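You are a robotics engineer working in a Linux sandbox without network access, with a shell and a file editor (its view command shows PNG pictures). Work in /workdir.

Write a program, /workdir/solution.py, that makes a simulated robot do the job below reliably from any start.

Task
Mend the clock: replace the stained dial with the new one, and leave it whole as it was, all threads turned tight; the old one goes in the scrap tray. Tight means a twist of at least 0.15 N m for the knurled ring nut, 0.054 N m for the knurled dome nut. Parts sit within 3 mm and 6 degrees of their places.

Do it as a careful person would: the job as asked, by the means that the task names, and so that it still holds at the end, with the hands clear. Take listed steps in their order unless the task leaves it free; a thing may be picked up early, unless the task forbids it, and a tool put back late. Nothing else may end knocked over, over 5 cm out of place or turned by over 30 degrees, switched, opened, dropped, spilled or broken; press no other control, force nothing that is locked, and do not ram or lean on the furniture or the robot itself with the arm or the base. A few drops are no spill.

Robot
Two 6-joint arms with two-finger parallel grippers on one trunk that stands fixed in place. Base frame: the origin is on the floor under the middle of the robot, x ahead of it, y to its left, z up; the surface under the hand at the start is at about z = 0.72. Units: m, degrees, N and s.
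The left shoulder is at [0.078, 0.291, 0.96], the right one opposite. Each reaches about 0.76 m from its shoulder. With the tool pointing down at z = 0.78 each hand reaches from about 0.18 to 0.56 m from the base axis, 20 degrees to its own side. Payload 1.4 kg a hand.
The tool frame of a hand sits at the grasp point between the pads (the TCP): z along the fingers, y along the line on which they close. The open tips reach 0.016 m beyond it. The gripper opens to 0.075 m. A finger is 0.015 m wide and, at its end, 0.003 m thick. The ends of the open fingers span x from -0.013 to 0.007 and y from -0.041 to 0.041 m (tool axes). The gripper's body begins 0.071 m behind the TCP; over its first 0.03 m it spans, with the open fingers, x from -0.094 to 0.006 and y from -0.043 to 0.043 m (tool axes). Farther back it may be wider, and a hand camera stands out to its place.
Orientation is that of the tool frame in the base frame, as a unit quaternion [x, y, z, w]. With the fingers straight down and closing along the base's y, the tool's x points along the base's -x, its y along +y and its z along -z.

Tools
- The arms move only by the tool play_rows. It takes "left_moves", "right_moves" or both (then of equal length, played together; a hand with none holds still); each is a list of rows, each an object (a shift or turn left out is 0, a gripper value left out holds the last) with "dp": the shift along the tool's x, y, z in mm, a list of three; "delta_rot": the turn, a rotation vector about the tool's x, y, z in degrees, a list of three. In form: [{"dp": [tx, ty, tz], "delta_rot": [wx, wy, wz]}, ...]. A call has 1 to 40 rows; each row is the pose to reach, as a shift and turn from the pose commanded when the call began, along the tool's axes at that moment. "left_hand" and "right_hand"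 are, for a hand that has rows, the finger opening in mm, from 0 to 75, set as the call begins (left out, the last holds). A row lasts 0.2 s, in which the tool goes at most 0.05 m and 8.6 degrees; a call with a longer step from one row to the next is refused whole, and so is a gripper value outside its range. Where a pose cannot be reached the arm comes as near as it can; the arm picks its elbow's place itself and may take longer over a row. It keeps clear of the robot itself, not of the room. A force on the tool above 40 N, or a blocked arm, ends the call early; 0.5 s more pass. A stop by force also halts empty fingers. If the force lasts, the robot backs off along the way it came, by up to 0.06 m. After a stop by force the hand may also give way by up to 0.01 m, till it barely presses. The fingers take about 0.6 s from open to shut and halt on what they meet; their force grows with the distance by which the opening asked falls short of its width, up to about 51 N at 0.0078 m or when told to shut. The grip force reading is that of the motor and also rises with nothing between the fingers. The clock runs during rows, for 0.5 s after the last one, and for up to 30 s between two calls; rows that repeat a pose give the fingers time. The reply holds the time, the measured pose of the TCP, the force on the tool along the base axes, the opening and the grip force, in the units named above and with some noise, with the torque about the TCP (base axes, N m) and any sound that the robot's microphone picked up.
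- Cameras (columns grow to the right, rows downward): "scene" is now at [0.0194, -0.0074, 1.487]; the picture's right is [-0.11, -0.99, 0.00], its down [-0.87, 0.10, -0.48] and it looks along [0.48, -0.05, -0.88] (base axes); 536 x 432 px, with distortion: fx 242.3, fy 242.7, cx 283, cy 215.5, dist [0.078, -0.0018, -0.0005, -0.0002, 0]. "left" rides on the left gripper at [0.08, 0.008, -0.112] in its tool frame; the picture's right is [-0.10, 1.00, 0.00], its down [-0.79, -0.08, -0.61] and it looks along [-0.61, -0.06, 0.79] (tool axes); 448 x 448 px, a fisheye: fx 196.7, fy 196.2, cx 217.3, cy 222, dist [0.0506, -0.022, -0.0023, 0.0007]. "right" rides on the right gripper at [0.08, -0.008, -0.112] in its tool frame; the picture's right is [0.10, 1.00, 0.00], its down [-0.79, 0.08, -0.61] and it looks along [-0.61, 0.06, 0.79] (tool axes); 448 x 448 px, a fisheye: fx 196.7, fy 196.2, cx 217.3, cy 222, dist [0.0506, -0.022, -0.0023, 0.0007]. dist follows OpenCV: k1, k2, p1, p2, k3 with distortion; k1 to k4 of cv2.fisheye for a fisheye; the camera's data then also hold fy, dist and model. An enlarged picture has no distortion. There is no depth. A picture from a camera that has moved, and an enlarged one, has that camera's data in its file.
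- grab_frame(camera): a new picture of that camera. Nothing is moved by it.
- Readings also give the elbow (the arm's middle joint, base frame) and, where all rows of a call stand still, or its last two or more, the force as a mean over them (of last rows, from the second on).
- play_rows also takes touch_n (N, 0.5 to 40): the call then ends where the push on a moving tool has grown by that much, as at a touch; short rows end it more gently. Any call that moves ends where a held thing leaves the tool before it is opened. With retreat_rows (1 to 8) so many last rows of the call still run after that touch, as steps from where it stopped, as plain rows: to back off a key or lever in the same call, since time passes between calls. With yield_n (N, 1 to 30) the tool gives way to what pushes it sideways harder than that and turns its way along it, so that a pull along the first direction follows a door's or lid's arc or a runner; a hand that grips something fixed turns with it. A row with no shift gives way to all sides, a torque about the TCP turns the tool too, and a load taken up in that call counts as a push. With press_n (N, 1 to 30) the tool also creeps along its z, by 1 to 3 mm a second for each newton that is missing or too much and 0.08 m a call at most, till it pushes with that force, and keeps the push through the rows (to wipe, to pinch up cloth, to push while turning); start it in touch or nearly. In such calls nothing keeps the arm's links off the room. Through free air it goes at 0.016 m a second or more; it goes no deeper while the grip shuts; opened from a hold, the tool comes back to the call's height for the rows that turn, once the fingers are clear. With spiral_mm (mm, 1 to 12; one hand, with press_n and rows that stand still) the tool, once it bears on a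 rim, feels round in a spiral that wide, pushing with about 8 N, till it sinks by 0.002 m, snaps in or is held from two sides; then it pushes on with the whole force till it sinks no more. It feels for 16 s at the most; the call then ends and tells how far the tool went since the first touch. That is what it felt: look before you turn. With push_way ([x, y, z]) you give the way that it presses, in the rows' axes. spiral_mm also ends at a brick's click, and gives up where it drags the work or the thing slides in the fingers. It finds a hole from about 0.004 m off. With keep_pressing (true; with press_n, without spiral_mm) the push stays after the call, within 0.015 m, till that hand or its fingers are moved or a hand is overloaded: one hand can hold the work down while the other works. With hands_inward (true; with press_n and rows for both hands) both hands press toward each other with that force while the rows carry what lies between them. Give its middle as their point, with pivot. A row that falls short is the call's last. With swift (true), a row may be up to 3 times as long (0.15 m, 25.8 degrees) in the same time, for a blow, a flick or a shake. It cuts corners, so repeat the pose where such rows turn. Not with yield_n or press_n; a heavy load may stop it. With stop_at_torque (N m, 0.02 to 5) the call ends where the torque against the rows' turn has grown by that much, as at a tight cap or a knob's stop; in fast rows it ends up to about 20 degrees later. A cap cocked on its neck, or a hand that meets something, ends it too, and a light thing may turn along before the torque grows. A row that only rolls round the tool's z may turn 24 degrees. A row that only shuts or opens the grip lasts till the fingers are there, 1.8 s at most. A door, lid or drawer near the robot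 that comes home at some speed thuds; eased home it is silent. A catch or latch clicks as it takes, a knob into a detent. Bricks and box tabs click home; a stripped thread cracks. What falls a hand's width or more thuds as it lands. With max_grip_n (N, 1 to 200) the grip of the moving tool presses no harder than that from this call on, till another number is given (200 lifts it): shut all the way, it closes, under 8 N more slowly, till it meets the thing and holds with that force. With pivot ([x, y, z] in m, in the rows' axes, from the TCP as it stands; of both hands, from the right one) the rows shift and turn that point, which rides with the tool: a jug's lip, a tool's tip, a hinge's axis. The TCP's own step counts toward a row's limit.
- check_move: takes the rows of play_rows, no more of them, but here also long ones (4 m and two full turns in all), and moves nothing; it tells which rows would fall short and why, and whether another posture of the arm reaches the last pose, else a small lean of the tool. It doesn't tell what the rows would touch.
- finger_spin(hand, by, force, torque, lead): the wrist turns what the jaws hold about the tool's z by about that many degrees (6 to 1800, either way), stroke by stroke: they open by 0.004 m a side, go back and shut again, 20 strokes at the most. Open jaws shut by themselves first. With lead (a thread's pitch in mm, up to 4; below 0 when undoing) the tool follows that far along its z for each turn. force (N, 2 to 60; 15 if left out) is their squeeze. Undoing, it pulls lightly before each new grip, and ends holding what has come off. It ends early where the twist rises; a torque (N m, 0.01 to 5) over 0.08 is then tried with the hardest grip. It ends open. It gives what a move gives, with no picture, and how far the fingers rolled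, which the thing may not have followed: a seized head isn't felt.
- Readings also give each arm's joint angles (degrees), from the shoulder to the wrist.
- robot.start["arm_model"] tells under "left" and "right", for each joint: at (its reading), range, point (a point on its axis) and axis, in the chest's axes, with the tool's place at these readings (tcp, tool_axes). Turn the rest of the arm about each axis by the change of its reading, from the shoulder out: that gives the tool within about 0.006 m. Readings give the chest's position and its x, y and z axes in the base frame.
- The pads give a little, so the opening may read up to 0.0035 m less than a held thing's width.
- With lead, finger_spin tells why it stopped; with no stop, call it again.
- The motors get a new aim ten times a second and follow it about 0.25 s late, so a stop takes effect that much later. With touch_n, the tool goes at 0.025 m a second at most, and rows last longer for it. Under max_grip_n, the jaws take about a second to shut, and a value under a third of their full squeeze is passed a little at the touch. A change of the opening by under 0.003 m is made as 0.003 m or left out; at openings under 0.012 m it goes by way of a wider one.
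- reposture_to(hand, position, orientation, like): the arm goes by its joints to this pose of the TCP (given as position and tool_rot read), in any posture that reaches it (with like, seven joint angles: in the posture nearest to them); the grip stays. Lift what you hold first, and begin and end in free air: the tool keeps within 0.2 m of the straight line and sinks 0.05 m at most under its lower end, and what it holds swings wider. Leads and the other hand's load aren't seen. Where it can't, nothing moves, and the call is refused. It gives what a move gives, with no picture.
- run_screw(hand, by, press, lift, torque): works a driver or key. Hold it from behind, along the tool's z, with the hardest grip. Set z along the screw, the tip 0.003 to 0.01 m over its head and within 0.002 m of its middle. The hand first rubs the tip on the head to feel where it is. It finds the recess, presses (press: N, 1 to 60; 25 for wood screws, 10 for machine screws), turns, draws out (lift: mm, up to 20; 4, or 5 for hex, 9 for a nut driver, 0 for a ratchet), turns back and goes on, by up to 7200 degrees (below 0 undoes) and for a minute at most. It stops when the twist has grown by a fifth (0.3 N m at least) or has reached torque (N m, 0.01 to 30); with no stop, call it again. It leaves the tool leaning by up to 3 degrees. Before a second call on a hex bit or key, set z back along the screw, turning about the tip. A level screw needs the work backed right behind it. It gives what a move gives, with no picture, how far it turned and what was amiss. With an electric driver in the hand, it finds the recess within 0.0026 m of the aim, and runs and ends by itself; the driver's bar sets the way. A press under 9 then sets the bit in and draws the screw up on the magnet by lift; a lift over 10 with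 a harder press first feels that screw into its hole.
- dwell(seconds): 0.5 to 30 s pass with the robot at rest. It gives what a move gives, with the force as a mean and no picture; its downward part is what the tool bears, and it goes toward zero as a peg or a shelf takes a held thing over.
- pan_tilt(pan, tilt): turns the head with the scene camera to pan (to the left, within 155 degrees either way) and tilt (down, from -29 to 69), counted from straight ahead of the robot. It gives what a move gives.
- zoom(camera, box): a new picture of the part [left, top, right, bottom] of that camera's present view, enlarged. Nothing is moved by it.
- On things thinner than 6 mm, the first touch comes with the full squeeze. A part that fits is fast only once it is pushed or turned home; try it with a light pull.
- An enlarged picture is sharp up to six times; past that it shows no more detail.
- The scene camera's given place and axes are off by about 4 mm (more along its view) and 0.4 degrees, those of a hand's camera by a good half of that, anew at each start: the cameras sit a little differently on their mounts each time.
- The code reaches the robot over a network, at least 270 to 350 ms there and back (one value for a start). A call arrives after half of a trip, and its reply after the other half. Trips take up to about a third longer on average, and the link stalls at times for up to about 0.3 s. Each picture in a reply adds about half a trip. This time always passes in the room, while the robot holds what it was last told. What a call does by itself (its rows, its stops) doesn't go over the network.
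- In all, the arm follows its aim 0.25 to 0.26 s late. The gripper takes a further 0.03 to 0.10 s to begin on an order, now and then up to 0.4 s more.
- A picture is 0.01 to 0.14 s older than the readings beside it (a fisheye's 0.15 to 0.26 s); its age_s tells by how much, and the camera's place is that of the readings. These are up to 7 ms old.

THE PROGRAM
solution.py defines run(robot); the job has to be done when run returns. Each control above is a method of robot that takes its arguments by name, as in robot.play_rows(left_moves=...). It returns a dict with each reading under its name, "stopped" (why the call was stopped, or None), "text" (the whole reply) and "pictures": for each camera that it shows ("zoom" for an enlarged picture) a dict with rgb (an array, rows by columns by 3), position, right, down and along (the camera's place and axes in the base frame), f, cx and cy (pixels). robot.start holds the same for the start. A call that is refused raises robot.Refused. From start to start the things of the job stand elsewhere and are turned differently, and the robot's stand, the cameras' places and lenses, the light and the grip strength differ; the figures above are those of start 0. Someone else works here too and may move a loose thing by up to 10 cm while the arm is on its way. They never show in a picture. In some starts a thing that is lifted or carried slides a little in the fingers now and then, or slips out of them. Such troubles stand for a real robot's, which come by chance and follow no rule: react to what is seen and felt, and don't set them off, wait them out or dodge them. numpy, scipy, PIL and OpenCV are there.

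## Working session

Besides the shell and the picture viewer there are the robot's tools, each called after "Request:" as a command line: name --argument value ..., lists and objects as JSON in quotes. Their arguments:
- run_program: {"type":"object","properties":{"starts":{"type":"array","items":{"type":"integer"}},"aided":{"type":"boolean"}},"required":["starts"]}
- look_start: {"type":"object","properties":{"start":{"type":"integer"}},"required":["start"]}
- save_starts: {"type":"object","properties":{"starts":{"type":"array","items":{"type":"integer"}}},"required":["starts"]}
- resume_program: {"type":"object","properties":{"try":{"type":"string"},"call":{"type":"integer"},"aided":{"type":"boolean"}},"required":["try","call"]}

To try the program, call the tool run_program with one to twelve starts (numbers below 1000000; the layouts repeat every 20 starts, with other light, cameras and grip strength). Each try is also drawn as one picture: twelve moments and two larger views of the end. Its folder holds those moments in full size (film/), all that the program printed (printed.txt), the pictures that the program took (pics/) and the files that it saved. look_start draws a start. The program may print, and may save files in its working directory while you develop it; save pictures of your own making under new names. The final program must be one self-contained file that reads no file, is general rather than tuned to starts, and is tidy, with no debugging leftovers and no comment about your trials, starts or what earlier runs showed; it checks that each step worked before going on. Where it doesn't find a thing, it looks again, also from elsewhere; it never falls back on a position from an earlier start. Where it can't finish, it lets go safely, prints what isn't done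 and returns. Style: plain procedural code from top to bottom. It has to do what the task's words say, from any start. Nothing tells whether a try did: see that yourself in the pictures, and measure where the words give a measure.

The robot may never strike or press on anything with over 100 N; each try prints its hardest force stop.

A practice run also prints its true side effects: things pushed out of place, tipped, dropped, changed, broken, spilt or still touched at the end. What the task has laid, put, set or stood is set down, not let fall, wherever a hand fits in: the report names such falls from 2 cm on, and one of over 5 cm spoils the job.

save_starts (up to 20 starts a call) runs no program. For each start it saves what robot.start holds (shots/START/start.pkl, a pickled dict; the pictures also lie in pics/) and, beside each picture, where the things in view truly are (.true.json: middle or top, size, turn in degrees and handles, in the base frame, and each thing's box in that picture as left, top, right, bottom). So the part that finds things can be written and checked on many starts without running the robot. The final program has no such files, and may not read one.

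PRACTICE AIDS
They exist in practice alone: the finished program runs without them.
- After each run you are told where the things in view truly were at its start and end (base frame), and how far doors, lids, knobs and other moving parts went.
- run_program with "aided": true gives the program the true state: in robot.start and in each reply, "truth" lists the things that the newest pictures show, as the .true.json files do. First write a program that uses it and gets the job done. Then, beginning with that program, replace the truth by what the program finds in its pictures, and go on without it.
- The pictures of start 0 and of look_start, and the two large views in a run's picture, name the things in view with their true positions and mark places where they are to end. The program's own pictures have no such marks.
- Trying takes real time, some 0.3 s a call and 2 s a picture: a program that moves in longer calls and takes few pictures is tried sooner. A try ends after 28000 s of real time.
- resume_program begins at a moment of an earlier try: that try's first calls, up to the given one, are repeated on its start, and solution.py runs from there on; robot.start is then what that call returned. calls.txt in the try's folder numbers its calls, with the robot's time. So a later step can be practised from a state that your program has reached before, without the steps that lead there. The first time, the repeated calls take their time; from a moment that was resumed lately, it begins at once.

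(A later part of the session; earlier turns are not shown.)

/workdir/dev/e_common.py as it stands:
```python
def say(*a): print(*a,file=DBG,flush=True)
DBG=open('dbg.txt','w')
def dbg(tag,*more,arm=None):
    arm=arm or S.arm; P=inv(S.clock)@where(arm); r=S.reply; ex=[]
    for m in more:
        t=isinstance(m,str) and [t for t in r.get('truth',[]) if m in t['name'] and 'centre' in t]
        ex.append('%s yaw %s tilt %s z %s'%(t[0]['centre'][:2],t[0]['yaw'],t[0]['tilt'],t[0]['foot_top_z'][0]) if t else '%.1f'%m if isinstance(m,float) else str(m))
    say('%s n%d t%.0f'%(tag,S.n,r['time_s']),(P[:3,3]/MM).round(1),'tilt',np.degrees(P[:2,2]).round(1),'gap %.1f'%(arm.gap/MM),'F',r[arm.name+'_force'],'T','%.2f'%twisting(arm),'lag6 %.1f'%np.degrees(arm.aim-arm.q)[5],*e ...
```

```bash
cd /workdir; ls dev; wc -l dev/p*.py; cat dev/final.py; cat dev/full.py; cat dev/mk.sh; free -m; df -h /workdir | tail -1
```

```text
D0.npy
a1.py
a10.py
a11.py
a12.py
a13.py
a2.py
a3.py
a4.py
a5.py
a6.py
a7.py
a8.py
a9.py
base0.py
base1.py
dev_hooks.py
e1.py
e10.py
e11.py
e12.py
e13.py
e14.py
e15.py
e16.py
e17.py
e18.py
e19.py
e2.py
e3.py
e4.py
e5.py
e6.py
e7.py
e8.py
e9.py
e_common.py
e_drop.py
e_strip.py
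ed.py
edit.py
f.sh
final.py
full.py
jumps.py
kin0.py
lay.py
lint.py
low.py
mk.sh
mon.py
mont.py
off.py
old
old_core.py
p1_core.py
p2_vis.py
p3_scene.py
p4_work.py
p5_dial.py
p6_back.py
p7_main.py
rd.py
sees.py
stop1.py
t1.py
t2.py
t3.py
t4.py
t5.py
t_hold.py
t_plan.py
tiles.py
tmp.py
tr.py
vis0.py
vis1.py
x1.py
x_drop.py
  311 dev/p1_core.py
  398 dev/p2_vis.py
  207 dev/p3_scene.py
  321 dev/p4_work.py
  203 dev/p5_dial.py
  218 dev/p6_back.py
   80 dev/p7_main.py
 1738 total
import glob,re,ast
s=''.join(open(f).read() for f in sorted(glob.glob('/workdir/dev/p[0-9]_*.py')))
s=''.join(l for l in s.splitlines(True) if not re.match(r'\s*(dbg|say)\(',l))
ast.parse(s); open('/workdir/solution.py','w').write(s)
print(len(s.splitlines()),'lines; longest',max(map(len,s.splitlines())))
def extra(number):
    pass
def main(robot):
    if 'CK' in globals():
        restore(robot,CK); first=S.number
    else:
        begin(robot); S.n=0; first=0; LOG.append(('start',{},robot.start,snapshot(),[]))
    for number,(what,*step) in list(enumerate(list_steps()))[first:]:
        S.number=number; S.what=step[1].name if len(step)>1 else 'new dial'
        checkpoint(str(number)); say('##',what)
        try: persist(*step)
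        except Trouble as t:
            print('STOP',what,t); return
        if number==0: print(S.arm.name,S.pitch,S.span)
        extra(number)
    print('ALL DONE')
#!/bin/sh
cd /workdir/dev; cat p[0-9]_*.py dev_hooks.py e_common.py $1 > ../solution.py; python3 -m py_compile ../solution.py; date
               total        used        free      shared  buff/cache   available
Mem:            3984         343        3424          13         449        3641
Swap:              0           0           0
/dev/vda        252G  5.9G   76G   8% /
```

```bash
cd /workdir/dev; cat p1*.py p2*.py
```

```text
"""Mend the onyx clock: swap the stained dial for the new one and put nuts and hands back."""
from contextlib import suppress
from itertools import product
from types import SimpleNamespace

import cv2
import numpy as np
from numpy.linalg import inv, norm
from scipy.optimize import least_squares
from scipy.spatial.transform import Rotation
from scipy.special import erf

MM = 0.001
TABLE = 0.72
SLAB = 30 * MM                # height of the case's top over the table
PLATE = 3 * MM                # height of a dial's face over what it lies on
MOUNTED = TABLE + SLAB + PLATE      # base z of a dial's face on the clock
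JOINTS = [0, 1, 3, 4, 5, 6]                                  # the moving ones of the seven read
FRICTION = np.radians([0.2, 0.8, 0.55, 0.42, 0.27, 0.45])    # how far a moving joint trails its command
STIFFNESS = np.array([80, 80, 80, 10, 10, 10])               # of the joints, N m per radian
DOUBT = np.r_[np.radians([1, 1, 1, 2, 2, 2]), 8 * MM, 8 * MM, 4 * MM]      # usual size of an arm's errors and offset

S = SimpleNamespace()


class Trouble(Exception):
    """A step can't be finished."""


# ---------------------------------------------------------------- frames

def frame(rotation=np.eye(3), origin=(0, 0, 0)):
    pose = np.eye(4)
    pose[:3, :3], pose[:3, 3] = rotation, origin
    return pose


def shift(x=0.0, y=0.0, z=0.0):
    return frame(origin=(x, y, z))


def turn(x=0.0, y=0.0, z=0.0):
    """Rotation by a rotation vector in degrees."""
    return frame(Rotation.from_rotvec([x, y, z], degrees=True).as_matrix())


def twist(six):
    return frame(cv2.Rodrigues(np.array(six[:3], float))[0], six[3:6])


def apply(pose, points):
    return np.asarray(points, float) @ pose[:3, :3].T + pose[:3, 3]


def rotvec(matrix):
    return Rotation.from_matrix(matrix[:3, :3]).as_rotvec()


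def wrap(degrees):
    return (degrees + 180) % 360 - 180


def heading(pose):
    """Direction of a frame's y axis about the vertical, 0 along the base's y, in degrees."""
    return np.degrees(np.arctan2(-pose[0, 1], pose[1, 1]))


def tilt_of(pose):
    """Angle between a frame's z axis and the vertical, in degrees."""
    return np.degrees(np.arcsin(min(norm(pose[:2, 2]), 1)))


def level(x, y, z, yaw=0.0):
    return shift(x, y, z) @ turn(z=yaw)


def raised(pose, z):
    return shift(z=z - pose[2, 3]) @ pose


def blend(a, b, share):
    rotation = cv2.Rodrigues(rotvec(b[:3, :3] @ a[:3, :3].T) * share)[0] @ a[:3, :3]
    return frame(rotation, a[:3, 3] + (b[:3, 3] - a[:3, 3]) * share)


DOWN = frame(np.diag([-1.0, 1.0, -1.0]))      # fingers down, camera on the -x side
TIP = shift(1 * MM, 0, 16 * MM)               # middle of the fingers' flat ends, in the tool frame
BULK = MM * np.array([(x, side * y, z) for side in (1, -1) for x, y, z in        # outline of a hand, from TIP
                      ((0, 16, 0), (-20, 26, -32), (6, 26, -32), (-95, 43, -87), (6, 43, -87),
                       (98, 25, -125), (70, 25, -105), (-95, 43, -160))])


# ---------------------------------------------------------------- arms

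def read_pose(reply, hand):
    return frame(Rotation.from_quat(reply[hand + "_tool_rot"]).as_matrix(), reply[hand + "_position"])


def camera_pose(picture):
    axes = np.array([picture["right"], picture["down"], picture["along"]]).T
    return frame(Rotation.from_matrix(axes).as_matrix(), picture["position"])


def make_arm(start, hand):
    """Kinematics and running state of one arm. All its poses are those of the finger ends."""
    model = start["arm_model"][hand]
    chest = np.array(start["chest position"])
    axes = np.array(model["axis"])[JOINTS]
    tool = frame(Rotation.from_matrix(np.array(model["tool_axes"]).T).as_matrix(), chest + model["tcp"])
    arm = SimpleNamespace(name=hand, zero=np.radians(model["at"])[JOINTS], rest=tool @ TIP,
                          limits=np.radians(model["range"])[JOINTS],
                          points=chest + np.array(model["point"])[JOINTS],
                          axes=axes / norm(axes, axis=1)[:, None])
    arm.q = arm.zero.copy()           # joint angles as read
    arm.want = arm.zero.copy()        # joint angles as asked for
    arm.lean = np.zeros(6)            # share of each joint's friction that its command makes up for
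    arm.aim = arm.zero.copy()         # joint angles as commanded
    arm.error = np.zeros(6)           # true joint angles less those read
    arm.offset = np.zeros(3)          # places as the head sees them less those that the joints give
    arm.eye = inv(arm.rest) @ camera_pose(start["pictures"][hand])
    arm.gap = start[hand + "_finger_gap"]
    arm.held = None                   # pose of a carried thing, from the finger ends
    arm.refuge = None                 # where to lay that thing if its step fails
    return arm


def forward(arm, q, with_jacobian=False):
    pose, axes, points = shift(*arm.offset), [], []
    for axis, point, angle in zip(arm.axes, arm.points, q - arm.zero):
        axes.append(pose[:3, :3] @ axis)
        points.append(apply(pose, point))
        rotation = cv2.Rodrigues(axis * angle)[0]
        pose = pose @ frame(rotation, point - rotation @ point)
    pose = pose @ arm.rest
    if with_jacobian:
        return pose, np.vstack([np.cross(axes, pose[:3, 3] - np.array(points)).T, np.array(axes).T])
    return pose


def miss(goal, pose):
    return np.r_[goal[:3, 3] - pose[:3, 3], cv2.Rodrigues(goal[:3, :3] @ pose[:3, :3].T)[0].ravel()]


def inverse(arm, goal, seed):
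    """Joint angles near the seed that give the goal, or None."""
    q = seed.copy()
    for _ in range(30):
        pose, jacobian = forward(arm, q, True)
        error = miss(goal, pose)
        if np.abs(error).max() < 2e-5:
            return q
        step = np.linalg.solve(jacobian.T @ jacobian + 1e-6 * np.eye(6), jacobian.T @ error)
        q += step * min(1.0, 0.5 / np.abs(step).max())
    return None


def slack(arm, q):
    """Degrees left to the nearest joint limit."""
    return np.degrees(np.minimum(q - arm.limits[:, 0], arm.limits[:, 1] - q).min())


def where(arm):
    return forward(arm, arm.q + arm.error)


def call(name, **arguments):
    """Run a robot control and take over its readings."""
    reply = getattr(S.robot, name)(**arguments)
    if "left_position" in reply:
        S.reply = reply
        S.heard += "".join(row for row in reply["text"].splitlines() if row.startswith("heard"))
        for arm in S.arms.values():
            q = np.radians(reply[arm.name + "_joint angles"])[JOINTS]
            pose, jacobian = forward(arm, q, True)
            weight = np.array([18, 18, 18, 1, 1, 1])
            rows = np.vstack([jacobian * weight[:, None], 1.6 * np.eye(6)])
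            error = miss(shift(*arm.offset) @ read_pose(reply, arm.name) @ TIP, pose) * weight
            arm.q = q + np.linalg.lstsq(rows, np.r_[error, np.zeros(6)], rcond=None)[0]
            arm.gap = reply[arm.name + "_finger_gap"]
    return reply


def play(arm, path, gap=None, **options):
    """Go through a list of joint angles, with commands that lead the joints by their friction; gap is in m."""
    if min(slack(arm, q) for q in path) < 1.5:
        raise Trouble("a pose is beyond the %s arm's reach" % arm.name)
    if gap is not None:
        options[arm.name + "_hand"] = float(np.clip(gap / MM, 0, 75))
    for first in range(0, len(path), 40):
        origin = inv(forward(arm, arm.aim) @ inv(TIP))
        rows = options[arm.name + "_moves"] = []
        for q in path[first:first + 40]:
            arm.lean = np.clip(arm.lean + (q - arm.want) / np.radians(0.15), -1, 1)
            arm.want = q
            step = origin @ forward(arm, q + arm.lean * FRICTION) @ inv(TIP)
            rows.append({"dp": (step[:3, 3] / MM).tolist(), "delta_rot": np.degrees(rotvec(step)).tolist()})
        try:
            reply = call("play_rows", **options)
        except S.robot.Refused as refusal:
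            arm.want, arm.lean = arm.aim.copy(), np.zeros(6)
            raise Trouble("a move is refused: %s" % refusal) from None
        arm.aim = arm.want + arm.lean * FRICTION
        if reply["stopped"] or "out of reach" in reply["text"]:
            arm.aim, arm.want, arm.lean = arm.q.copy(), arm.q.copy(), np.zeros(6)
            if "torque grew" not in (reply["stopped"] or ""):
                raise Trouble(reply["stopped"] or "a pose is beyond the %s arm's reach" % arm.name)
            break
    return reply


def line(arm, goals, step=30 * MM, spin=6.5):
    """Joint angles to ask for along straight lines through true poses."""
    q = arm.want + arm.error
    pose, path = forward(arm, q), []
    for goal in goals:
        error = miss(goal, pose)
        count = int(max(1, np.ceil(norm(error[:3]) / step), np.ceil(np.degrees(norm(error[3:])) / spin)))
        for i in range(count):
            q = inverse(arm, blend(pose, goal, (i + 1) / count), q)
            if q is None:
                raise Trouble("a pose is beyond the %s arm's reach" % arm.name)
            path.append(q - arm.error)
        pose = goal
    return path


def move(arm, *goals, gap=None, step=30 * MM, spin=6.5, **options):
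    return play(arm, line(arm, goals, step, spin), gap, **options)


def fingers(arm, gap, rows=4, **options):
    return play(arm, [arm.want] * rows, gap, **options)


def press(arm, newtons):
    """Push straight down from where the hand stands, by leading each joint as far as it gives."""
    give = -newtons * forward(arm, arm.q + arm.error, True)[1][2] / STIFFNESS
    start = arm.want - arm.q
    return play(arm, [arm.q + start + (give - start) * share for share in np.linspace(0, 1, 7)[1:]])


def posture(arm, goal):
    """Joint angles as read for a true pose, with room to spare at the limits, or None."""
    bulk = apply(goal, BULK)
    out = apply(goal, (0, 0, -0.2))[:2] - arm.points[0][:2]
    if norm(out) > 0.6 or ((bulk[:, 0] < 0.19) & (bulk[:, 2] < 0.885)).any():       # too far, or in the robot's stand
        return None
    q = np.radians([0.0, 50, 80, 55, 90, 0])
    q[0] = np.arctan2(out[1], out[0]) * arm.axes[0][2]
    pose, jacobian = forward(arm, q, True)
    q[5] = miss(goal, pose)[3:] @ jacobian[3:, 5]
    q = inverse(arm, goal, q) if slack(arm, q) > -20 else None
    if q is None:
        return None
    q = np.radians(wrap(np.degrees(q))) - arm.error
    return q if slack(arm, q) > 5 and q[2] + arm.error[2] > np.radians(24) else None


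def travel(arm, goal, gap=None, pace=1.0, load=np.eye(4), **options):
    """Rise, then go to a pose by the joints without dipping on the way; a load, given in the hand, stays level."""
    last = posture(arm, goal)
    if last is None:
        raise Trouble("a pose is beyond the %s arm's reach" % arm.name)
    rise(arm)
    first = arm.want
    ends = [forward(arm, q + arm.error) @ load for q in (first, last)]
    floor = min(end[2, 3] for end in ends)
    size = max(norm(ends[0][:3, 3] - ends[1][:3, 3]) / 0.03, np.degrees(np.abs(last - first).max()) / 9)
    path = []
    for share in np.linspace(0, 1, int(size / pace) + 4)[1:-1]:
        q = first + (last - first) * (1 - np.cos(share * np.pi)) / 2 + arm.error
        pose = forward(arm, q) @ load
        if pose[2, 2] > 0:
            pose = level(*pose[:3, 3], heading(pose))
        better = inverse(arm, raised(pose, max(floor, pose[2, 3])) @ inv(load), q)
        path.append((q if better is None or slack(arm, better - arm.error) < 2 else better) - arm.error)
    return play(arm, path + [last], gap, swift=True, **options)


def rest(arm):
    """Put the hand beside the robot, where it hides nothing."""
    side = np.sign(arm.points[0][1])
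    goal = level(0.25, side * 0.40, 0.89, side * 25) @ DOWN
    if norm(miss(goal, where(arm))[:3]) > 0.04:
        travel(arm, goal, gap=75 * MM)


def make_way(arm):
    for other in S.arms.values():
        if other is not arm:
            rest(other)


def stand_back():
    """Clear the head's view of the table."""
    make_way(None)
    S.overview = None


def gripping(arm):
    return arm.gap > 1.5 * MM and S.reply[arm.name + "_grip_force"] > 10


def twisting(arm):
    """The torque about the tool's own axis, without its sign."""
    return abs(np.dot(S.reply[arm.name + "_torque"], forward(arm, arm.q)[:3, 2]))


def learn_sag(arm, gain):
    """Shift later commands by a share of what the free arm has just fallen short."""
    arm.aim = arm.aim + gain * (arm.q - arm.want)


# ---------------------------------------------------------------- pictures

def project(picture, points):
    """Pixels of points given in the camera's frame."""
    points = np.atleast_2d(points)
    model = picture.get("model")
    if model == "fisheye":
        radius = norm(points[:, :2], axis=1) + 1e-12
        angle = np.arctan2(radius, points[:, 2])
        flat = points[:, :2] * (angle * np.polyval([*picture["dist"][::-1], 1], angle ** 2) / radius)[:, None]
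    else:
        flat = points[:, :2] / np.maximum(points[:, 2:], 1e-3)
    if model == "radial":
        k1, k2, p1, p2, k3 = picture["dist"]
        u, v = flat.T
        r2 = u * u + v * v
        gain = np.polyval([k3, k2, k1, 1], r2)
        flat = np.c_[u * gain + 2 * p1 * u * v + p2 * (r2 + 2 * u * u),
                     v * gain + p1 * (r2 + 2 * v * v) + 2 * p2 * u * v]
    return flat * [picture["f"], picture.get("fy", picture["f"])] + [picture["cx"], picture["cy"]]


def sample(picture, pose, points, image=None):
    """The picture's values at a grid of points, given in a frame whose pose in the camera is known."""
    pixels = project(picture, apply(pose, points.reshape(-1, 3))).astype(np.float32)
    pixels = np.clip(pixels, -9, 9999).reshape(points.shape[:-1] + (2,))
    return cv2.remap(picture["rgb"] if image is None else image, pixels[..., 0], pixels[..., 1],
                     cv2.INTER_CUBIC, borderMode=cv2.BORDER_REPLICATE)


def grid(half, cell, z=0.0):
    """A square of points around the origin, x to the right and y up."""
    count = int(round(half / cell))
    steps = np.arange(-count, count + 1) * cell
    x, y = np.meshgrid(steps, -steps)
    return np.dstack([x, y, np.full_like(x, z)])


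def ring(radius, z=0.0, count=24):
    angle = np.arange(count) * 2 * np.pi / count
    return np.c_[radius * np.cos(angle), radius * np.sin(angle), np.full(count, z)]


def zoom(camera, points):
    """An enlarged picture that holds these points of the camera's frame, or None if they are out of view."""
    whole = S.lenses[camera]
    size = np.array(whole["rgb"].shape[1::-1])
    pixels = project(whole, points)
    middle = (pixels.min(0) + pixels.max(0)) / 2
    half = np.maximum(np.ptp(pixels, axis=0) / 2, size / 16)
    low, high = np.maximum(middle - half, 0), np.minimum(middle + half, size)
    if (high - low).min() < 20:
        return None
    try:
        return call("zoom", camera=camera, box=[int(round(v)) for v in (*low, *high)])["pictures"]["zoom"]
    except S.robot.Refused:
        return None


# ---------------------------------------------------------------- the dial's pose from its print
< truncated lines 374-438 >
... and how many ticks agree with it."""
    middle, cell, minute = 44.5 * MM, 0.15 * MM, np.pi / 30
    blur = 1.414 * max(0.25 * MM, 0.8 * norm(guess[:3, 3]) / picture["f"])

    def bar(at, low, high):
        return 0.5 * (erf((at - low * MM) / blur) - erf((at - high * MM) / blur))

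    along, across = np.arange(-75, 76) * minute / 30 * middle, middle + np.arange(-26, 27) * cell
    group = np.outer(bar(across, 41.8, 47), bar(along, -0.75, 0.75))
    for k in (-2, -1, 1, 2):
        group += np.outer(bar(across, 44, 47), bar(along - k * minute * middle, -0.25, 0.25))
    group = group.astype(np.float32)
    angles, radii = np.arange(-120, 1921) * minute / 30, middle + np.arange(-46, 47) * cell
    band = np.dstack([np.outer(radii, np.sin(angles)), np.outer(radii, np.cos(angles)), np.zeros((93, 2041))])
    red, pose = picture["rgb"][..., 0].astype(np.float32), guess
    for wide, high, single, tolerance in ((20, 18, False, 1.5), (14, 10, False, 0.7), (7, 6, True, 0.3), (5, 5, True, 0.3)):
        strip = ink(cv2.GaussianBlur(sample(picture, pose, band, red), (0, 0), 1.0), 21)
        model, seen, weight = [], [], []
        for k in range(1, 60) if single else range(5, 60, 5):
            pattern = group if not single else group[:, 62:89] if k % 5 == 0 else group[:, 92:119]
            column, reach = (k + 4) * 30, pattern.shape[1] // 2 + wide
            window = strip[20 - high:73 + high, column - reach:column + reach + 1]
            score, dx, dy = peak(cv2.matchTemplate(window, pattern, cv2.TM_CCOEFF_NORMED))
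            if score > (0.72 if single else 0.5):
                angle, radius = (k + dx / 30) * minute, middle + dy * cell
                model.append([middle * np.sin(k * minute), middle * np.cos(k * minute), 0])
                seen.append([radius * np.sin(angle), radius * np.cos(angle), 0])
                weight.append([1.0 if k % 5 == 0 else 0.6])
        if len(model) < 4:
            return guess, 0
        pixels = project(picture, apply(pose, seen))

        def residuals(six):
            trial = pose @ twist(six)
            return np.r_[((project(picture, apply(trial, model)) - pixels) * weight).ravel(),
                         miss(trial, guess)[3:] * stiffness]

        fit = least_squares(residuals, np.zeros(6), loss="cauchy", f_scale=tolerance, x_scale=[20, 20, 20, 1, 1, 1])
        pose = pose @ twist(fit.x)
    return pose, int((norm(fit.fun[:-3].reshape(-1, 2), axis=1) < 0.6).sum())


def track_dial(picture, guess, span):
    wide = span > 10 * MM
    pose, score = match_face(picture, guess, span, range(-9, 10, 3) if wide else (-3, 0, 3),
                             (0.94, 0.97, 1, 1.03, 1.06) if wide else (0.98, 1, 1.02))
    return fit_ticks(picture, pose) if score > 0.3 else (guess, 0)


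def see_dial(arm, dial, span=8 * MM):
    """Pose of a dial in the frame of the finger ends, as the hand's camera sees it near the expected place."""
    for reach in (span, span + 30 * MM):
        guess = inv(where(arm) @ arm.eye) @ dial
        picture = zoom(arm.name, apply(guess, ring(48 * MM + 0.7 * reach)))
        if picture is not None:
            pose, ticks = track_dial(picture, guess, reach)
            if ticks >= 15:
                return arm.eye @ pose
    return None


def trust(arm, pose):
    """Take this as the true pose of the finger ends, by the smallest errors and offset that explain it."""
    for _ in range(6):
        now, jacobian = forward(arm, arm.q + arm.error, True)
        rows = np.c_[jacobian, np.eye(6, 3)]
        causes = DOUBT * (np.linalg.pinv(rows * DOUBT) @ (miss(pose, now) + rows @ np.r_[arm.error, arm.offset]))
        arm.error, arm.offset = causes[:6], causes[6:]


def look(arm, dial, span=8 * MM):
    """Correct the arm's reckoning on a dial that should be about this near to where it is expected."""
    seen = see_dial(arm, dial, span)
    if seen is None:
        raise Trouble("the dial is out of sight")
    say('   look n%d' % S.n, (inv(dial) @ where(arm) @ seen)[:3, 3] / MM, np.degrees(rotvec(inv(dial) @ where(arm) @ seen)))
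    if norm(miss(dial, where(arm) @ seen)[:2]) > span + 8 * MM:
        raise Trouble("the dial has been moved")
    trust(arm, dial @ inv(seen))


def find_finger_end(arm, picture, side):
    """Where the inner front corner of an open finger's end appears in the plane of the ends, or None."""
    cell, half = 0.1 * MM, 18 * MM
    corner = np.array([6 * MM, side * arm.gap / 2, 0])
    points = grid(half, cell)[..., [1, 0, 2]] * [1, side, 1]       # front at the top, inner face at the left
    light = np.log(sample(picture, inv(arm.eye) @ shift(*corner), points).max(axis=2) + np.float32(10))
    light = cv2.GaussianBlur(light, (0, 0), 1.5)
    darker_x, darker_y = (np.clip(-cv2.Sobel(light, cv2.CV_32F, *axis), -0.5, 0.5) for axis in ((1, 0), (0, 1)))
    slope = 0.305 + (arm.gap / 2 + 3 * MM - side * arm.eye[1, 3]) / (73 * MM)
    edges = [(darker_x, [(row, 0) for row in range(12, 80, 2)]),
             (darker_y, [(0, column) for column in range(14, 27, 2)]),
             ((darker_y * slope - darker_x) / np.hypot(1, slope),
              [(row, int(round(28 + row * slope))) for row in range(10, 60, 2)])]
    inner, front, outer = (np.mean([image[100 + r:261 + r, 100 + c:261 + c] for r, c in spots], axis=0)
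                           for image, spots in edges)
    score, dx, dy = peak(np.cbrt(np.maximum(inner, 0) * np.maximum(front, 0) * np.maximum(cv2.dilate(outer, np.ones((5, 5))), 0)))
    return corner + [-dy * cell, side * dx * cell, 0] if score > 0.12 else None


def see_finger_end(arm, side):
    picture = zoom(arm.name, apply(inv(arm.eye) @ shift(3 * MM, side * arm.gap / 2), ring(12 * MM)))
    return None if picture is None else find_finger_end(arm, picture, side)


def calibrate_eye(arm):
    """Find where the hand's camera truly sits, from the ends of the wide open fingers."""
    corners = [see_finger_end(arm, side) for side in (1, -1)]
    if corners[0] is None or corners[1] is None:
        return False
    scale = norm(corners[0] - corners[1]) / arm.gap
    camera = arm.eye[:3, 3]
    front = camera + (np.mean(corners, axis=0) - camera) / scale
    correction = [6 * MM, 0, 0] - front
    if norm(correction) > 18 * MM:
        return False
    arm.eye = shift(*correction) @ arm.eye
    return True


# ---------------------------------------------------------------- nuts and hands from their outlines
# A part's frame lies in the middle of its underside, with z up and y along a hand's blade.

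def make_part(name, seat, rims, bore, blade=(), lead=0.0, tight=0.0):
    """Sizes in mm: rims are (radius, height) from the bottom up, a blade is (half width, length) from the hub out."""
    edge = [(side * x, y, 1.0) for side in (1, -1) for x, y in blade[::side]]
    return SimpleNamespace(name=name, seat=seat * MM, rims=np.array(rims) * MM, bore=bore * MM, edge=np.array(edge) * MM,
                           width=2 * rims[0][0] * MM, height=rims[-1][1] * MM, blade=blade[-1][1] * MM if blade else 0.0,
                           lead=lead * MM, tight=tight, spot=None, pose=None, handled=False, threaded=None)


def make_parts():
    """The loose parts in the order in which they come off."""
    return [make_part("dome nut", 25, [(6.9, 0), (6.9, 7.5), (4.1, 12)], 0, lead=0.7, tight=0.054),
            make_part("minute hand", 17, [(6.3, 0), (6.3, 8)], 2.7, [(2.2, 0), (3.4, 32), (0, 45)]),
            make_part("hour hand", 8, [(7.7, 0), (7.7, 8)], 3.9, [(2.8, 0), (4.6, 22), (0, 31)]),
            make_part("ring nut", 0, [(12, 0), (12, 7)], 5.6, lead=1.0, tight=0.15)]


def goldness(rgb):
    return (np.minimum(rgb[..., 0], rgb[..., 1]) - rgb[..., 2]) / (rgb.mean(axis=-1) + 20)


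def tone(part, rgb):
    """A picture in which the part is brighter than what lies around it."""
    rgb = rgb.astype(np.float32)
    if part.blade:
        return -np.log(rgb.max(axis=-1) + 12)
    return np.log((rgb[..., 0] + 12) / (rgb[..., 2] + 12))


def slopes(image, blur):
    image = cv2.GaussianBlur(image, (0, 0), blur)
    return np.dstack([cv2.Sobel(image, cv2.CV_32F, *axis) for axis in ((1, 0), (0, 1))]) * np.float32(blur * 0.313)


def outline(part, eye, yaw, cell):
    """The part's shadow on the plane of its underside, as a lamp in the eye's place would cast it."""
    half = int(round((max(part.blade, part.width / 2 + part.height) + 3 * MM) / cell))

    def cast(points):
        flat = eye[:2] + (points[:, :2] - eye[:2]) * eye[2] / (eye[2] - points[:, 2:])
        return np.round((flat * [1, -1] / cell + half) * 16).astype(np.int32)

    def filled(corners):
        return cv2.fillPoly(np.zeros((2 * half + 1, 2 * half + 1), np.uint8), [corners], 255, cv2.LINE_AA, 4)

    mask = filled(cv2.convexHull(cast(np.vstack([ring(*rim, 40) for rim in part.rims]))))
    if part.blade:
        mask = np.maximum(mask, filled(cast(apply(turn(z=yaw), part.edge))))
    if part.bore:
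        mask = np.minimum(mask, 255 - np.minimum(*(filled(cast(ring(part.bore, z, 40))) for z in (0, part.height))))
    return mask.astype(np.float32) / 255


def match_part(picture, part, pose, span, yaws, cell):
    """Search a part's outline around a guess of its pose in the camera; gives the best pose and a score up to 1."""
    blur = max(1.3, 0.8 * norm(pose[:3, 3]) / picture["f"] / cell)
    patterns = [slopes(outline(part, inv(pose)[:3, 3], yaw, cell), blur) for yaw in yaws]
    half = (len(patterns[0]) // 2 + round(span / cell)) * cell
    edges = slopes(tone(part, sample(picture, pose, grid(half, cell))), blur)
    edges /= norm(edges, axis=2, keepdims=True) + 0.2
    found = [peak(cv2.matchTemplate(edges, pattern, cv2.TM_CCORR) / norm(pattern, axis=2).sum()) for pattern in patterns]
    best = int(np.argmax([score for score, _, _ in found]))
    score, dx, dy = found[best]
    return pose @ level(dx * cell, -dy * cell, 0, yaws[best]), score


def fit_part(picture, part, pose, span, swing):
    """Find a part within this distance and so many degrees of a guess, first roughly and then finely."""
    pose, _ = match_part(picture, part, pose, span, np.arange(-swing, swing + 1, 3) if part.blade else [0], 0.6 * MM)
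    return match_part(picture, part, pose, 2 * MM, np.arange(-3, 3.1, 0.5) if part.blade else [0], 0.2 * MM)


def likeness(part, span, picture, pose, before=()):
    """For each mm around a pose in the camera: how well the part's shape explains what stands out, and at which yaw.

    What stands out is judged against the plain ground, or against an earlier picture and pose if these are given.
    """
    yaws, maps = range(0, 360, 6) if part.blade else [0], []
    shapes = [outline(part, inv(pose)[:3, 3], yaw, MM) for yaw in yaws]
    points = grid(span + len(shapes[0]) // 2 * MM, MM / 2)
    rgb = cv2.blur(sample(picture, pose, points), (2, 2))[::2, ::2].copy()
    ground = cv2.blur(sample(*before, points), (2, 2))[::2, ::2] if before else cv2.medianBlur(rgb, 45)
    odd = np.log((rgb + np.float32(12)) / (ground + np.float32(12)))
    odd -= np.median(odd, axis=(0, 1))
    odd = np.clip(3 * (-odd.max(axis=2) if part.blade else odd[..., 0] - np.minimum(odd[..., 2], 0)), 0, 1)
    for shape in shapes:
        near = cv2.dilate(np.float32(shape > 0), cv2.getStructuringElement(cv2.MORPH_ELLIPSE, (11, 11)))
        if part.blade:
            cv2.circle(near, (len(near) // 2,) * 2, int(part.bore / MM) + 1, 0, -1)
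        shape = (shape - (shape * near).sum() / near.sum()) * near
        a, aa, ab = (cv2.matchTemplate(image, pattern, cv2.TM_CCORR)
                     for image, pattern in ((odd, near), (odd ** 2, near), (odd, shape / norm(shape))))
        maps.append(ab / np.sqrt(np.maximum(aa - a * a / near.sum(), 0) + 0.02 * near.sum()))
    return np.max(maps, axis=0), np.take(yaws, np.argmax(maps, axis=0))


def see_part(arm, part, pose, span, swing, least):
    """Pose of a part in the frame of the finger ends, as the hand's camera sees it near the expected pose, or None."""
    guess = inv(where(arm) @ arm.eye) @ pose
    around = [ring(part.width / 2 + span + 4 * MM, z) + (0, y, 0) for z, y in ((0, 0), (part.height, 0), (0, part.blade))]
    picture = zoom(arm.name, apply(guess, np.vstack(around)))
    if picture is None:
        return None
    found, score = fit_part(picture, part, guess, span, swing)
    say('   see', part.name, 'n%d %.2f' % (S.n, score), (inv(guess) @ found)[:2, 3] / MM, '%.1f' % heading(inv(guess) @ found), 'like 0')
    return arm.eye @ found if score > least else None


# ---------------------------------------------------------------- the bare case from the veins of its onyx

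VEINED = 66 * MM              # half the side of the case's flat top


def veins(picture, top, half):
    """The orange veins as seen from above at 1 mm a pixel; top is the pose of the case's top in the camera."""
    rgb = cv2.blur(sample(picture, top, grid(half, MM / 3)).astype(np.float32), (3, 3))[::3, ::3] + 12
    return np.log(rgb[..., 0] / rgb[..., 1])


def match_veins(picture, top, dial, span):
    """Search the learnt veins in the strip that shows beside a held dial; gives a score and the top's pose."""
    points, eye = apply(inv(dial) @ top, grid(VEINED + span, MM)), inv(dial)[:3, 3]
    free = (points[..., :2] @ eye[:2] > 0).astype(np.float32)
    for z in (-PLATE, 9 * MM):
        crossing = eye + (points - eye) * (z - eye[2]) / (points[..., 2:] - eye[2])
        free *= np.abs(crossing[..., :2]).max(axis=2) > 58 * MM
    known = (norm(grid(VEINED, MM), axis=2) > 12 * MM).astype(np.float32)
    view, learnt = veins(picture, top, VEINED + span) * free, S.veins * known
    count, a, aa, b, bb, ab = (cv2.matchTemplate(image, pattern, cv2.TM_CCORR) for image, pattern in (
        (free, known), (view, known), (view ** 2, known), (free, learnt), (free, learnt ** 2), (view, learnt)))
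    count = np.maximum(count, 1)
    spread = np.maximum(aa - a * a / count, 0) * np.maximum(bb - b * b / count, 0)
    score, dx, dy = peak((ab - a * b / count) / np.sqrt(spread + 6))
    return score, top @ shift(dx * MM, -dy * MM)


def look_past_dial(arm, span):
    """Correct the reckoning of an arm that holds a dial over the bare case; tells whether the case was seen."""
    true_top = S.clock @ shift(z=-PLATE)
    top, dial = inv(where(arm) @ arm.eye) @ true_top, inv(arm.eye) @ arm.held
    picture = zoom(arm.name, apply(top, ring(0.1)))
    if picture is None:
        return False
    for reach, rise, swing in ((span, 5 * MM, 1.5), (5 * MM, 1.5 * MM, 0.5)):
        score, top = max((match_veins(picture, top @ level(0, 0, i * rise, j * swing), dial, reach)
                          for i in range(-2, 3) for j in range(-2, 3)), key=lambda found: found[0])
    say('   veins n%d %.2f' % (S.n, score), (inv(true_top) @ where(arm) @ arm.eye @ top)[:3, 3] / MM, '%.1f' % heading(inv(true_top) @ where(arm) @ arm.eye @ top))
    if score > 0.6:
        trust(arm, true_top @ inv(arm.eye @ top))
    return score > 0.6
```

```bash
cd /workdir/dev; sed -n 1,70p p2*.py; cat p3*.py
```

```text
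# ---------------------------------------------------------------- pictures

def project(picture, points):
    """Pixels of points given in the camera's frame."""
    points = np.atleast_2d(points)
    model = picture.get("model")
    if model == "fisheye":
        radius = norm(points[:, :2], axis=1) + 1e-12
        angle = np.arctan2(radius, points[:, 2])
        flat = points[:, :2] * (angle * np.polyval([*picture["dist"][::-1], 1], angle ** 2) / radius)[:, None]
    else:
        flat = points[:, :2] / np.maximum(points[:, 2:], 1e-3)
    if model == "radial":
        k1, k2, p1, p2, k3 = picture["dist"]
        u, v = flat.T
        r2 = u * u + v * v
        gain = np.polyval([k3, k2, k1, 1], r2)
        flat = np.c_[u * gain + 2 * p1 * u * v + p2 * (r2 + 2 * u * u),
                     v * gain + p1 * (r2 + 2 * v * v) + 2 * p2 * u * v]
    return flat * [picture["f"], picture.get("fy", picture["f"])] + [picture["cx"], picture["cy"]]


def sample(picture, pose, points, image=None):
    """The picture's values at a grid of points, given in a frame whose pose in the camera is known."""
    pixels = project(picture, apply(pose, points.reshape(-1, 3))).astype(np.float32)
    pixels = np.clip(pixels, -9, 9999).reshape(points.shape[:-1] + (2,))
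    return cv2.remap(picture["rgb"] if image is None else image, pixels[..., 0], pixels[..., 1],
                     cv2.INTER_CUBIC, borderMode=cv2.BORDER_REPLICATE)


def grid(half, cell, z=0.0):
    """A square of points around the origin, x to the right and y up."""
    count = int(round(half / cell))
    steps = np.arange(-count, count + 1) * cell
    x, y = np.meshgrid(steps, -steps)
    return np.dstack([x, y, np.full_like(x, z)])


def ring(radius, z=0.0, count=24):
    angle = np.arange(count) * 2 * np.pi / count
    return np.c_[radius * np.cos(angle), radius * np.sin(angle), np.full(count, z)]


def zoom(camera, points):
    """An enlarged picture that holds these points of the camera's frame, or None if they are out of view."""
    whole = S.lenses[camera]
    size = np.array(whole["rgb"].shape[1::-1])
    pixels = project(whole, points)
    middle = (pixels.min(0) + pixels.max(0)) / 2
    half = np.maximum(np.ptp(pixels, axis=0) / 2, size / 16)
    low, high = np.maximum(middle - half, 0), np.minimum(middle + half, size)
    if (high - low).min() < 20:
        return None
    try:
        return call("zoom", camera=camera, box=[int(round(v)) for v in (*low, *high)])["pictures"]["zoom"]
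    except S.robot.Refused:
        return None


# ---------------------------------------------------------------- the dial's pose from its print
# A dial's frame lies in the middle of its face, with y toward the 12 and z out of the face.

def ink(grey, size):
    """How much darker than their surroundings thin marks are."""
    grey = grey.astype(np.float32)
    ground = cv2.morphologyEx(grey, cv2.MORPH_CLOSE, cv2.getStructuringElement(cv2.MORPH_ELLIPSE, (size, size)))
    return (ground - grey) / (ground + 20)



# ---------------------------------------------------------------- the table as the head sees it

AREA = level(0.42, 0, 0, -90)       # middle of the part of the table that the hands can reach
CELL = 2.5 * MM


def take_overview():
    S.overview = call("grab_frame", camera="scene")["pictures"]["scene"]
    S.head = camera_pose(S.overview) @ shift(z=S.nearer)


def top_view(height):
    """The overview as seen from straight above at this height, and the base's x, y, z of each pixel."""
    points = apply(AREA, grid(0.55, CELL, height)[80:-90])
    return sample(S.overview, inv(S.head), points).astype(np.float32), points


def find_rims(height):
    """Poses at which a square gold rim seems to lie at this height, the likeliest first."""
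    view, points = top_view(height)
    gold = cv2.GaussianBlur(goldness(view), (0, 0), 0.8)
    yaws, square, scores = np.arange(0, 90, 6), grid(0.075, CELL), []
    for yaw in yaws:
        total = 0
        for side in range(4):
            x, y, _ = np.moveaxis(apply(turn(z=-yaw - 90 * side), square), 2, 0)
            rim, inside = (np.exp(-((y - at) / CELL) ** 2) * (np.abs(x) < 0.042) for at in (0.053, 0.043))
            contrast = cv2.filter2D(gold, -1, rim / rim.sum() - inside / inside.sum())
            total = total + np.sqrt(np.clip(contrast, 0, 0.3))
        scores.append(total)
    best, which, poses = np.max(scores, axis=0), np.argmax(scores, axis=0), []
    for _ in range(8):
        _, score, _, (column, row) = cv2.minMaxLoc(best)
        if score > 0.6:
            poses.append(level(*points[row, column], yaws[which[row, column]] - 90))
        cv2.circle(best, (column, row), int(0.07 / CELL), 0, -1)
    return poses


def greenness(rgb):
    return np.log(rgb + 12.0) @ (-1, 2, -1)


def redness(rgb):
    return (rgb[..., 0] - np.maximum(rgb[..., 1], rgb[..., 2])) / (rgb[..., 0] + 20)


def describe_dial(picture, pose):
    """Whether the green onyx shows around a dial, and whether its face has brown stains."""
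    points = grid(66 * MM, MM)
    rgb, radius = sample(picture, pose, points), norm(points, axis=2)
    table = np.median(greenness(sample(S.overview, pose, ring(0.14, count=90)[None])))
    border = np.percentile(greenness(rgb[np.abs(points).max(axis=2) > 63.5 * MM]), 30) - table
    face = rgb[(radius > 22 * MM) & (radius < 42 * MM)] + 12.0
    brown = np.log(face[:, 0] / face[:, 2])
    stains = np.mean(brown > np.median(brown) + 0.25)
    say('   dial n%d border %.2f stains %.2f' % (S.n, border, stains), (S.head @ pose)[:3, 3] * 1000, 'tilt %.1f' % tilt_of(S.head @ pose))
    return "mounted" if border > 0.15 else "loose", "stained" if stains > 0.12 else "new"


def read_dial(picture, guess):
    """Pose in the camera of a dial that lies about there, any way round and maybe tilted; None if there is none."""
    yaws = [quarter + off for quarter in (0, 90, 180, 270) for off in (-8, -4, 0, 4, 8)]
    best, most = None, 14
    for tilt in sorted(product(range(-40, 41, 10), repeat=2), key=norm)[:49]:
        pose, score = match_face(picture, guess @ turn(*tilt), 20 * MM, yaws, (0.98, 1.02))
        pose, ticks = fit_ticks(picture, pose) if score > 0.3 else (pose, 0)
        if ticks > most:
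            best, most = pose, ticks
        if most > 35:
            break
    say('   ticks', most, tilt)
    return best


def find_dial(kind):
    """The mounted, the stained or the new dial; the mounted one also shows how far off the head's camera sits."""
    for guess in find_rims(TABLE + 26 * MM):
        pose = inv(S.head) @ guess @ shift(z=-8 * MM)
        picture = zoom("scene", apply(pose, ring(85 * MM)))
        pose = None if picture is None else read_dial(picture, pose)
        kinds = () if pose is None else describe_dial(picture, pose)
        if kind in kinds:
            z = MOUNTED if "mounted" in kinds else TABLE + PLATE
            if kind == "mounted":
                S.nearer += (z - (S.head @ pose)[2, 3]) / S.head[2, 2]
                take_overview()
            elif tilt_of(S.head @ pose) > 3:
                return S.head @ pose
            ray = S.head[:3, :3] @ pose[:3, 3]
            return level(*(S.head[:3, 3] + ray * (z - S.head[2, 3]) / ray[2]), heading(S.head @ pose))
    return None


def find_tray():
    view, points = top_view(TABLE + 16 * MM)
    red = cv2.morphologyEx((redness(view) > 0.45).astype(np.uint8), cv2.MORPH_OPEN, np.ones((3, 3)))
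    for outline in cv2.findContours(red, cv2.RETR_EXTERNAL, cv2.CHAIN_APPROX_NONE)[0]:
        (column, row), sides, angle = cv2.minAreaRect(outline)
        if all(0.15 < side * CELL < 0.21 for side in sides) and cv2.contourArea(outline) > 0.8 * np.prod(sides):
            return level(*points[int(row), int(column), :2], TABLE + 4 * MM, -angle)
    return None


def on_case(point):
    return np.abs(apply(inv(S.clock), point)[:2]).max() < 70 * MM


def behind(points, z):
    """Where the head's lines of sight to these points pass a height over the clock's face, in the clock's frame."""
    rays = points - S.head[:3, 3]
    return apply(inv(S.clock), S.head[:3, 3] + rays * (MOUNTED + z - S.head[2, 3]) / rays[..., 2:])[..., :2]


def picture_clock():
    """An enlarged picture of the clock with a dial on it, and the pose of that dial in the camera."""
    pose = inv(S.head) @ S.clock
    picture = zoom("scene", apply(pose, ring(0.11)))
    if picture is None:
        raise Trouble("the clock is out of sight")
    return picture, track_dial(picture, pose, 8 * MM)[0]


def find_part(part):
    """A part that lies on the clock beside the shaft, or on the table around the clock."""
    tiles = [(S.clock, 66 * MM, 0.62, *picture_clock(), S.portrait)]
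    for x, y in product((-0.2, 0, 0.2), (-0.145, 0.055)):
        tile = raised(S.clock @ shift(x, y), TABLE)
        picture = zoom("scene", apply(inv(S.head) @ tile, ring(125 * MM + part.blade)))
        tiles += [] if picture is None else [(tile, 105 * MM, 0.76, picture, inv(S.head) @ tile)]
    best = (0, None)
    for tile, span, least, *sight in tiles:
        scores, yaws = likeness(part, span, *sight)
        points = apply(tile, grid(span, MM))
        for z in (0, 12 * MM, 25 * MM):
            scores[norm(behind(points, z), axis=2) < 11 * MM] = 0
        if tile is not S.clock:
            scores[np.abs(behind(points, 0)).max(axis=2) < 62 * MM] = 0
        at = np.unravel_index(scores.argmax(), scores.shape)
        say('   tile', part.name, 'n%d %.2f' % (S.n, scores[at]), points[at].round(3) * 1000)
        if scores[at] > max(best[0], least):
            best = (scores[at], level(*points[at], heading(tile) + yaws[at]))
    return best[1]


def turn_head(pan, tilt):
    if norm(np.subtract(S.reply["head pan, tilt"], (pan, tilt))) > 1:
        call("pan_tilt", pan=pan, tilt=tilt)
        S.overview = None
    if S.overview is None:
        take_overview()


def scan(finder):
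    """Run a finder on overviews, with the head turned several ways, until it gives something; else None."""
    for pan, tilt in ((0, 60), (18, 55), (-18, 55), (0, 68), (0, 48)):
        turn_head(pan, tilt)
        found = finder()
        if found is not None:
            return found
    return None


def search(what, finder):
    found = scan(finder)
    if found is None:
        raise Trouble("the %s is nowhere to be seen" % what)
    return found


def find_clock():
    S.clock = search("clock", lambda: find_dial("mounted"))
    S.gaze = S.reply["head pan, tilt"]


def learn_clock():
    """Picture the clock, so that a part that falls on it later will stand out."""
    stand_back()
    find_clock()
    S.portrait = picture_clock()


def learn_veins():
    """Picture the bare case from where the head last measured the clock."""
    turn_head(*S.gaze)
    top = inv(S.head) @ S.clock @ shift(z=-PLATE)
    picture = zoom("scene", apply(top, ring(0.1)))
    if picture is None:
        raise Trouble("the case is out of sight")
    S.veins = veins(picture, top, VEINED)


def clearance(taken=None):
    """For each pixel of the top view: how far the nearest thing or table edge is, and where the pixel lies."""
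    view, points = top_view(TABLE)
    view = cv2.GaussianBlur(view, (0, 0), 1.0) + 10
    light = view.mean(axis=2)
    tint = view / light[..., None]
    near = np.abs(norm(points[..., :2] - S.clock[:2, 3], axis=2) - 0.14) < 0.03
    bare = norm(tint - np.median(tint[near], axis=0), axis=2) < 0.12
    bare &= np.abs(np.log(light / np.median(light[near]))) < 0.45
    for pose, half in ((S.dial, 0.07), (S.clock, 0.08), (S.tray, 0.09)):
        under = np.abs(apply(inv(pose), points)[..., :2]).max(axis=2) < half
        bare[under] = pose is taken and pose is S.dial
    return cv2.distanceTransform(np.pad(bare, 1).astype(np.uint8), cv2.DIST_L2, 5)[1:-1, 1:-1] * CELL, points
```

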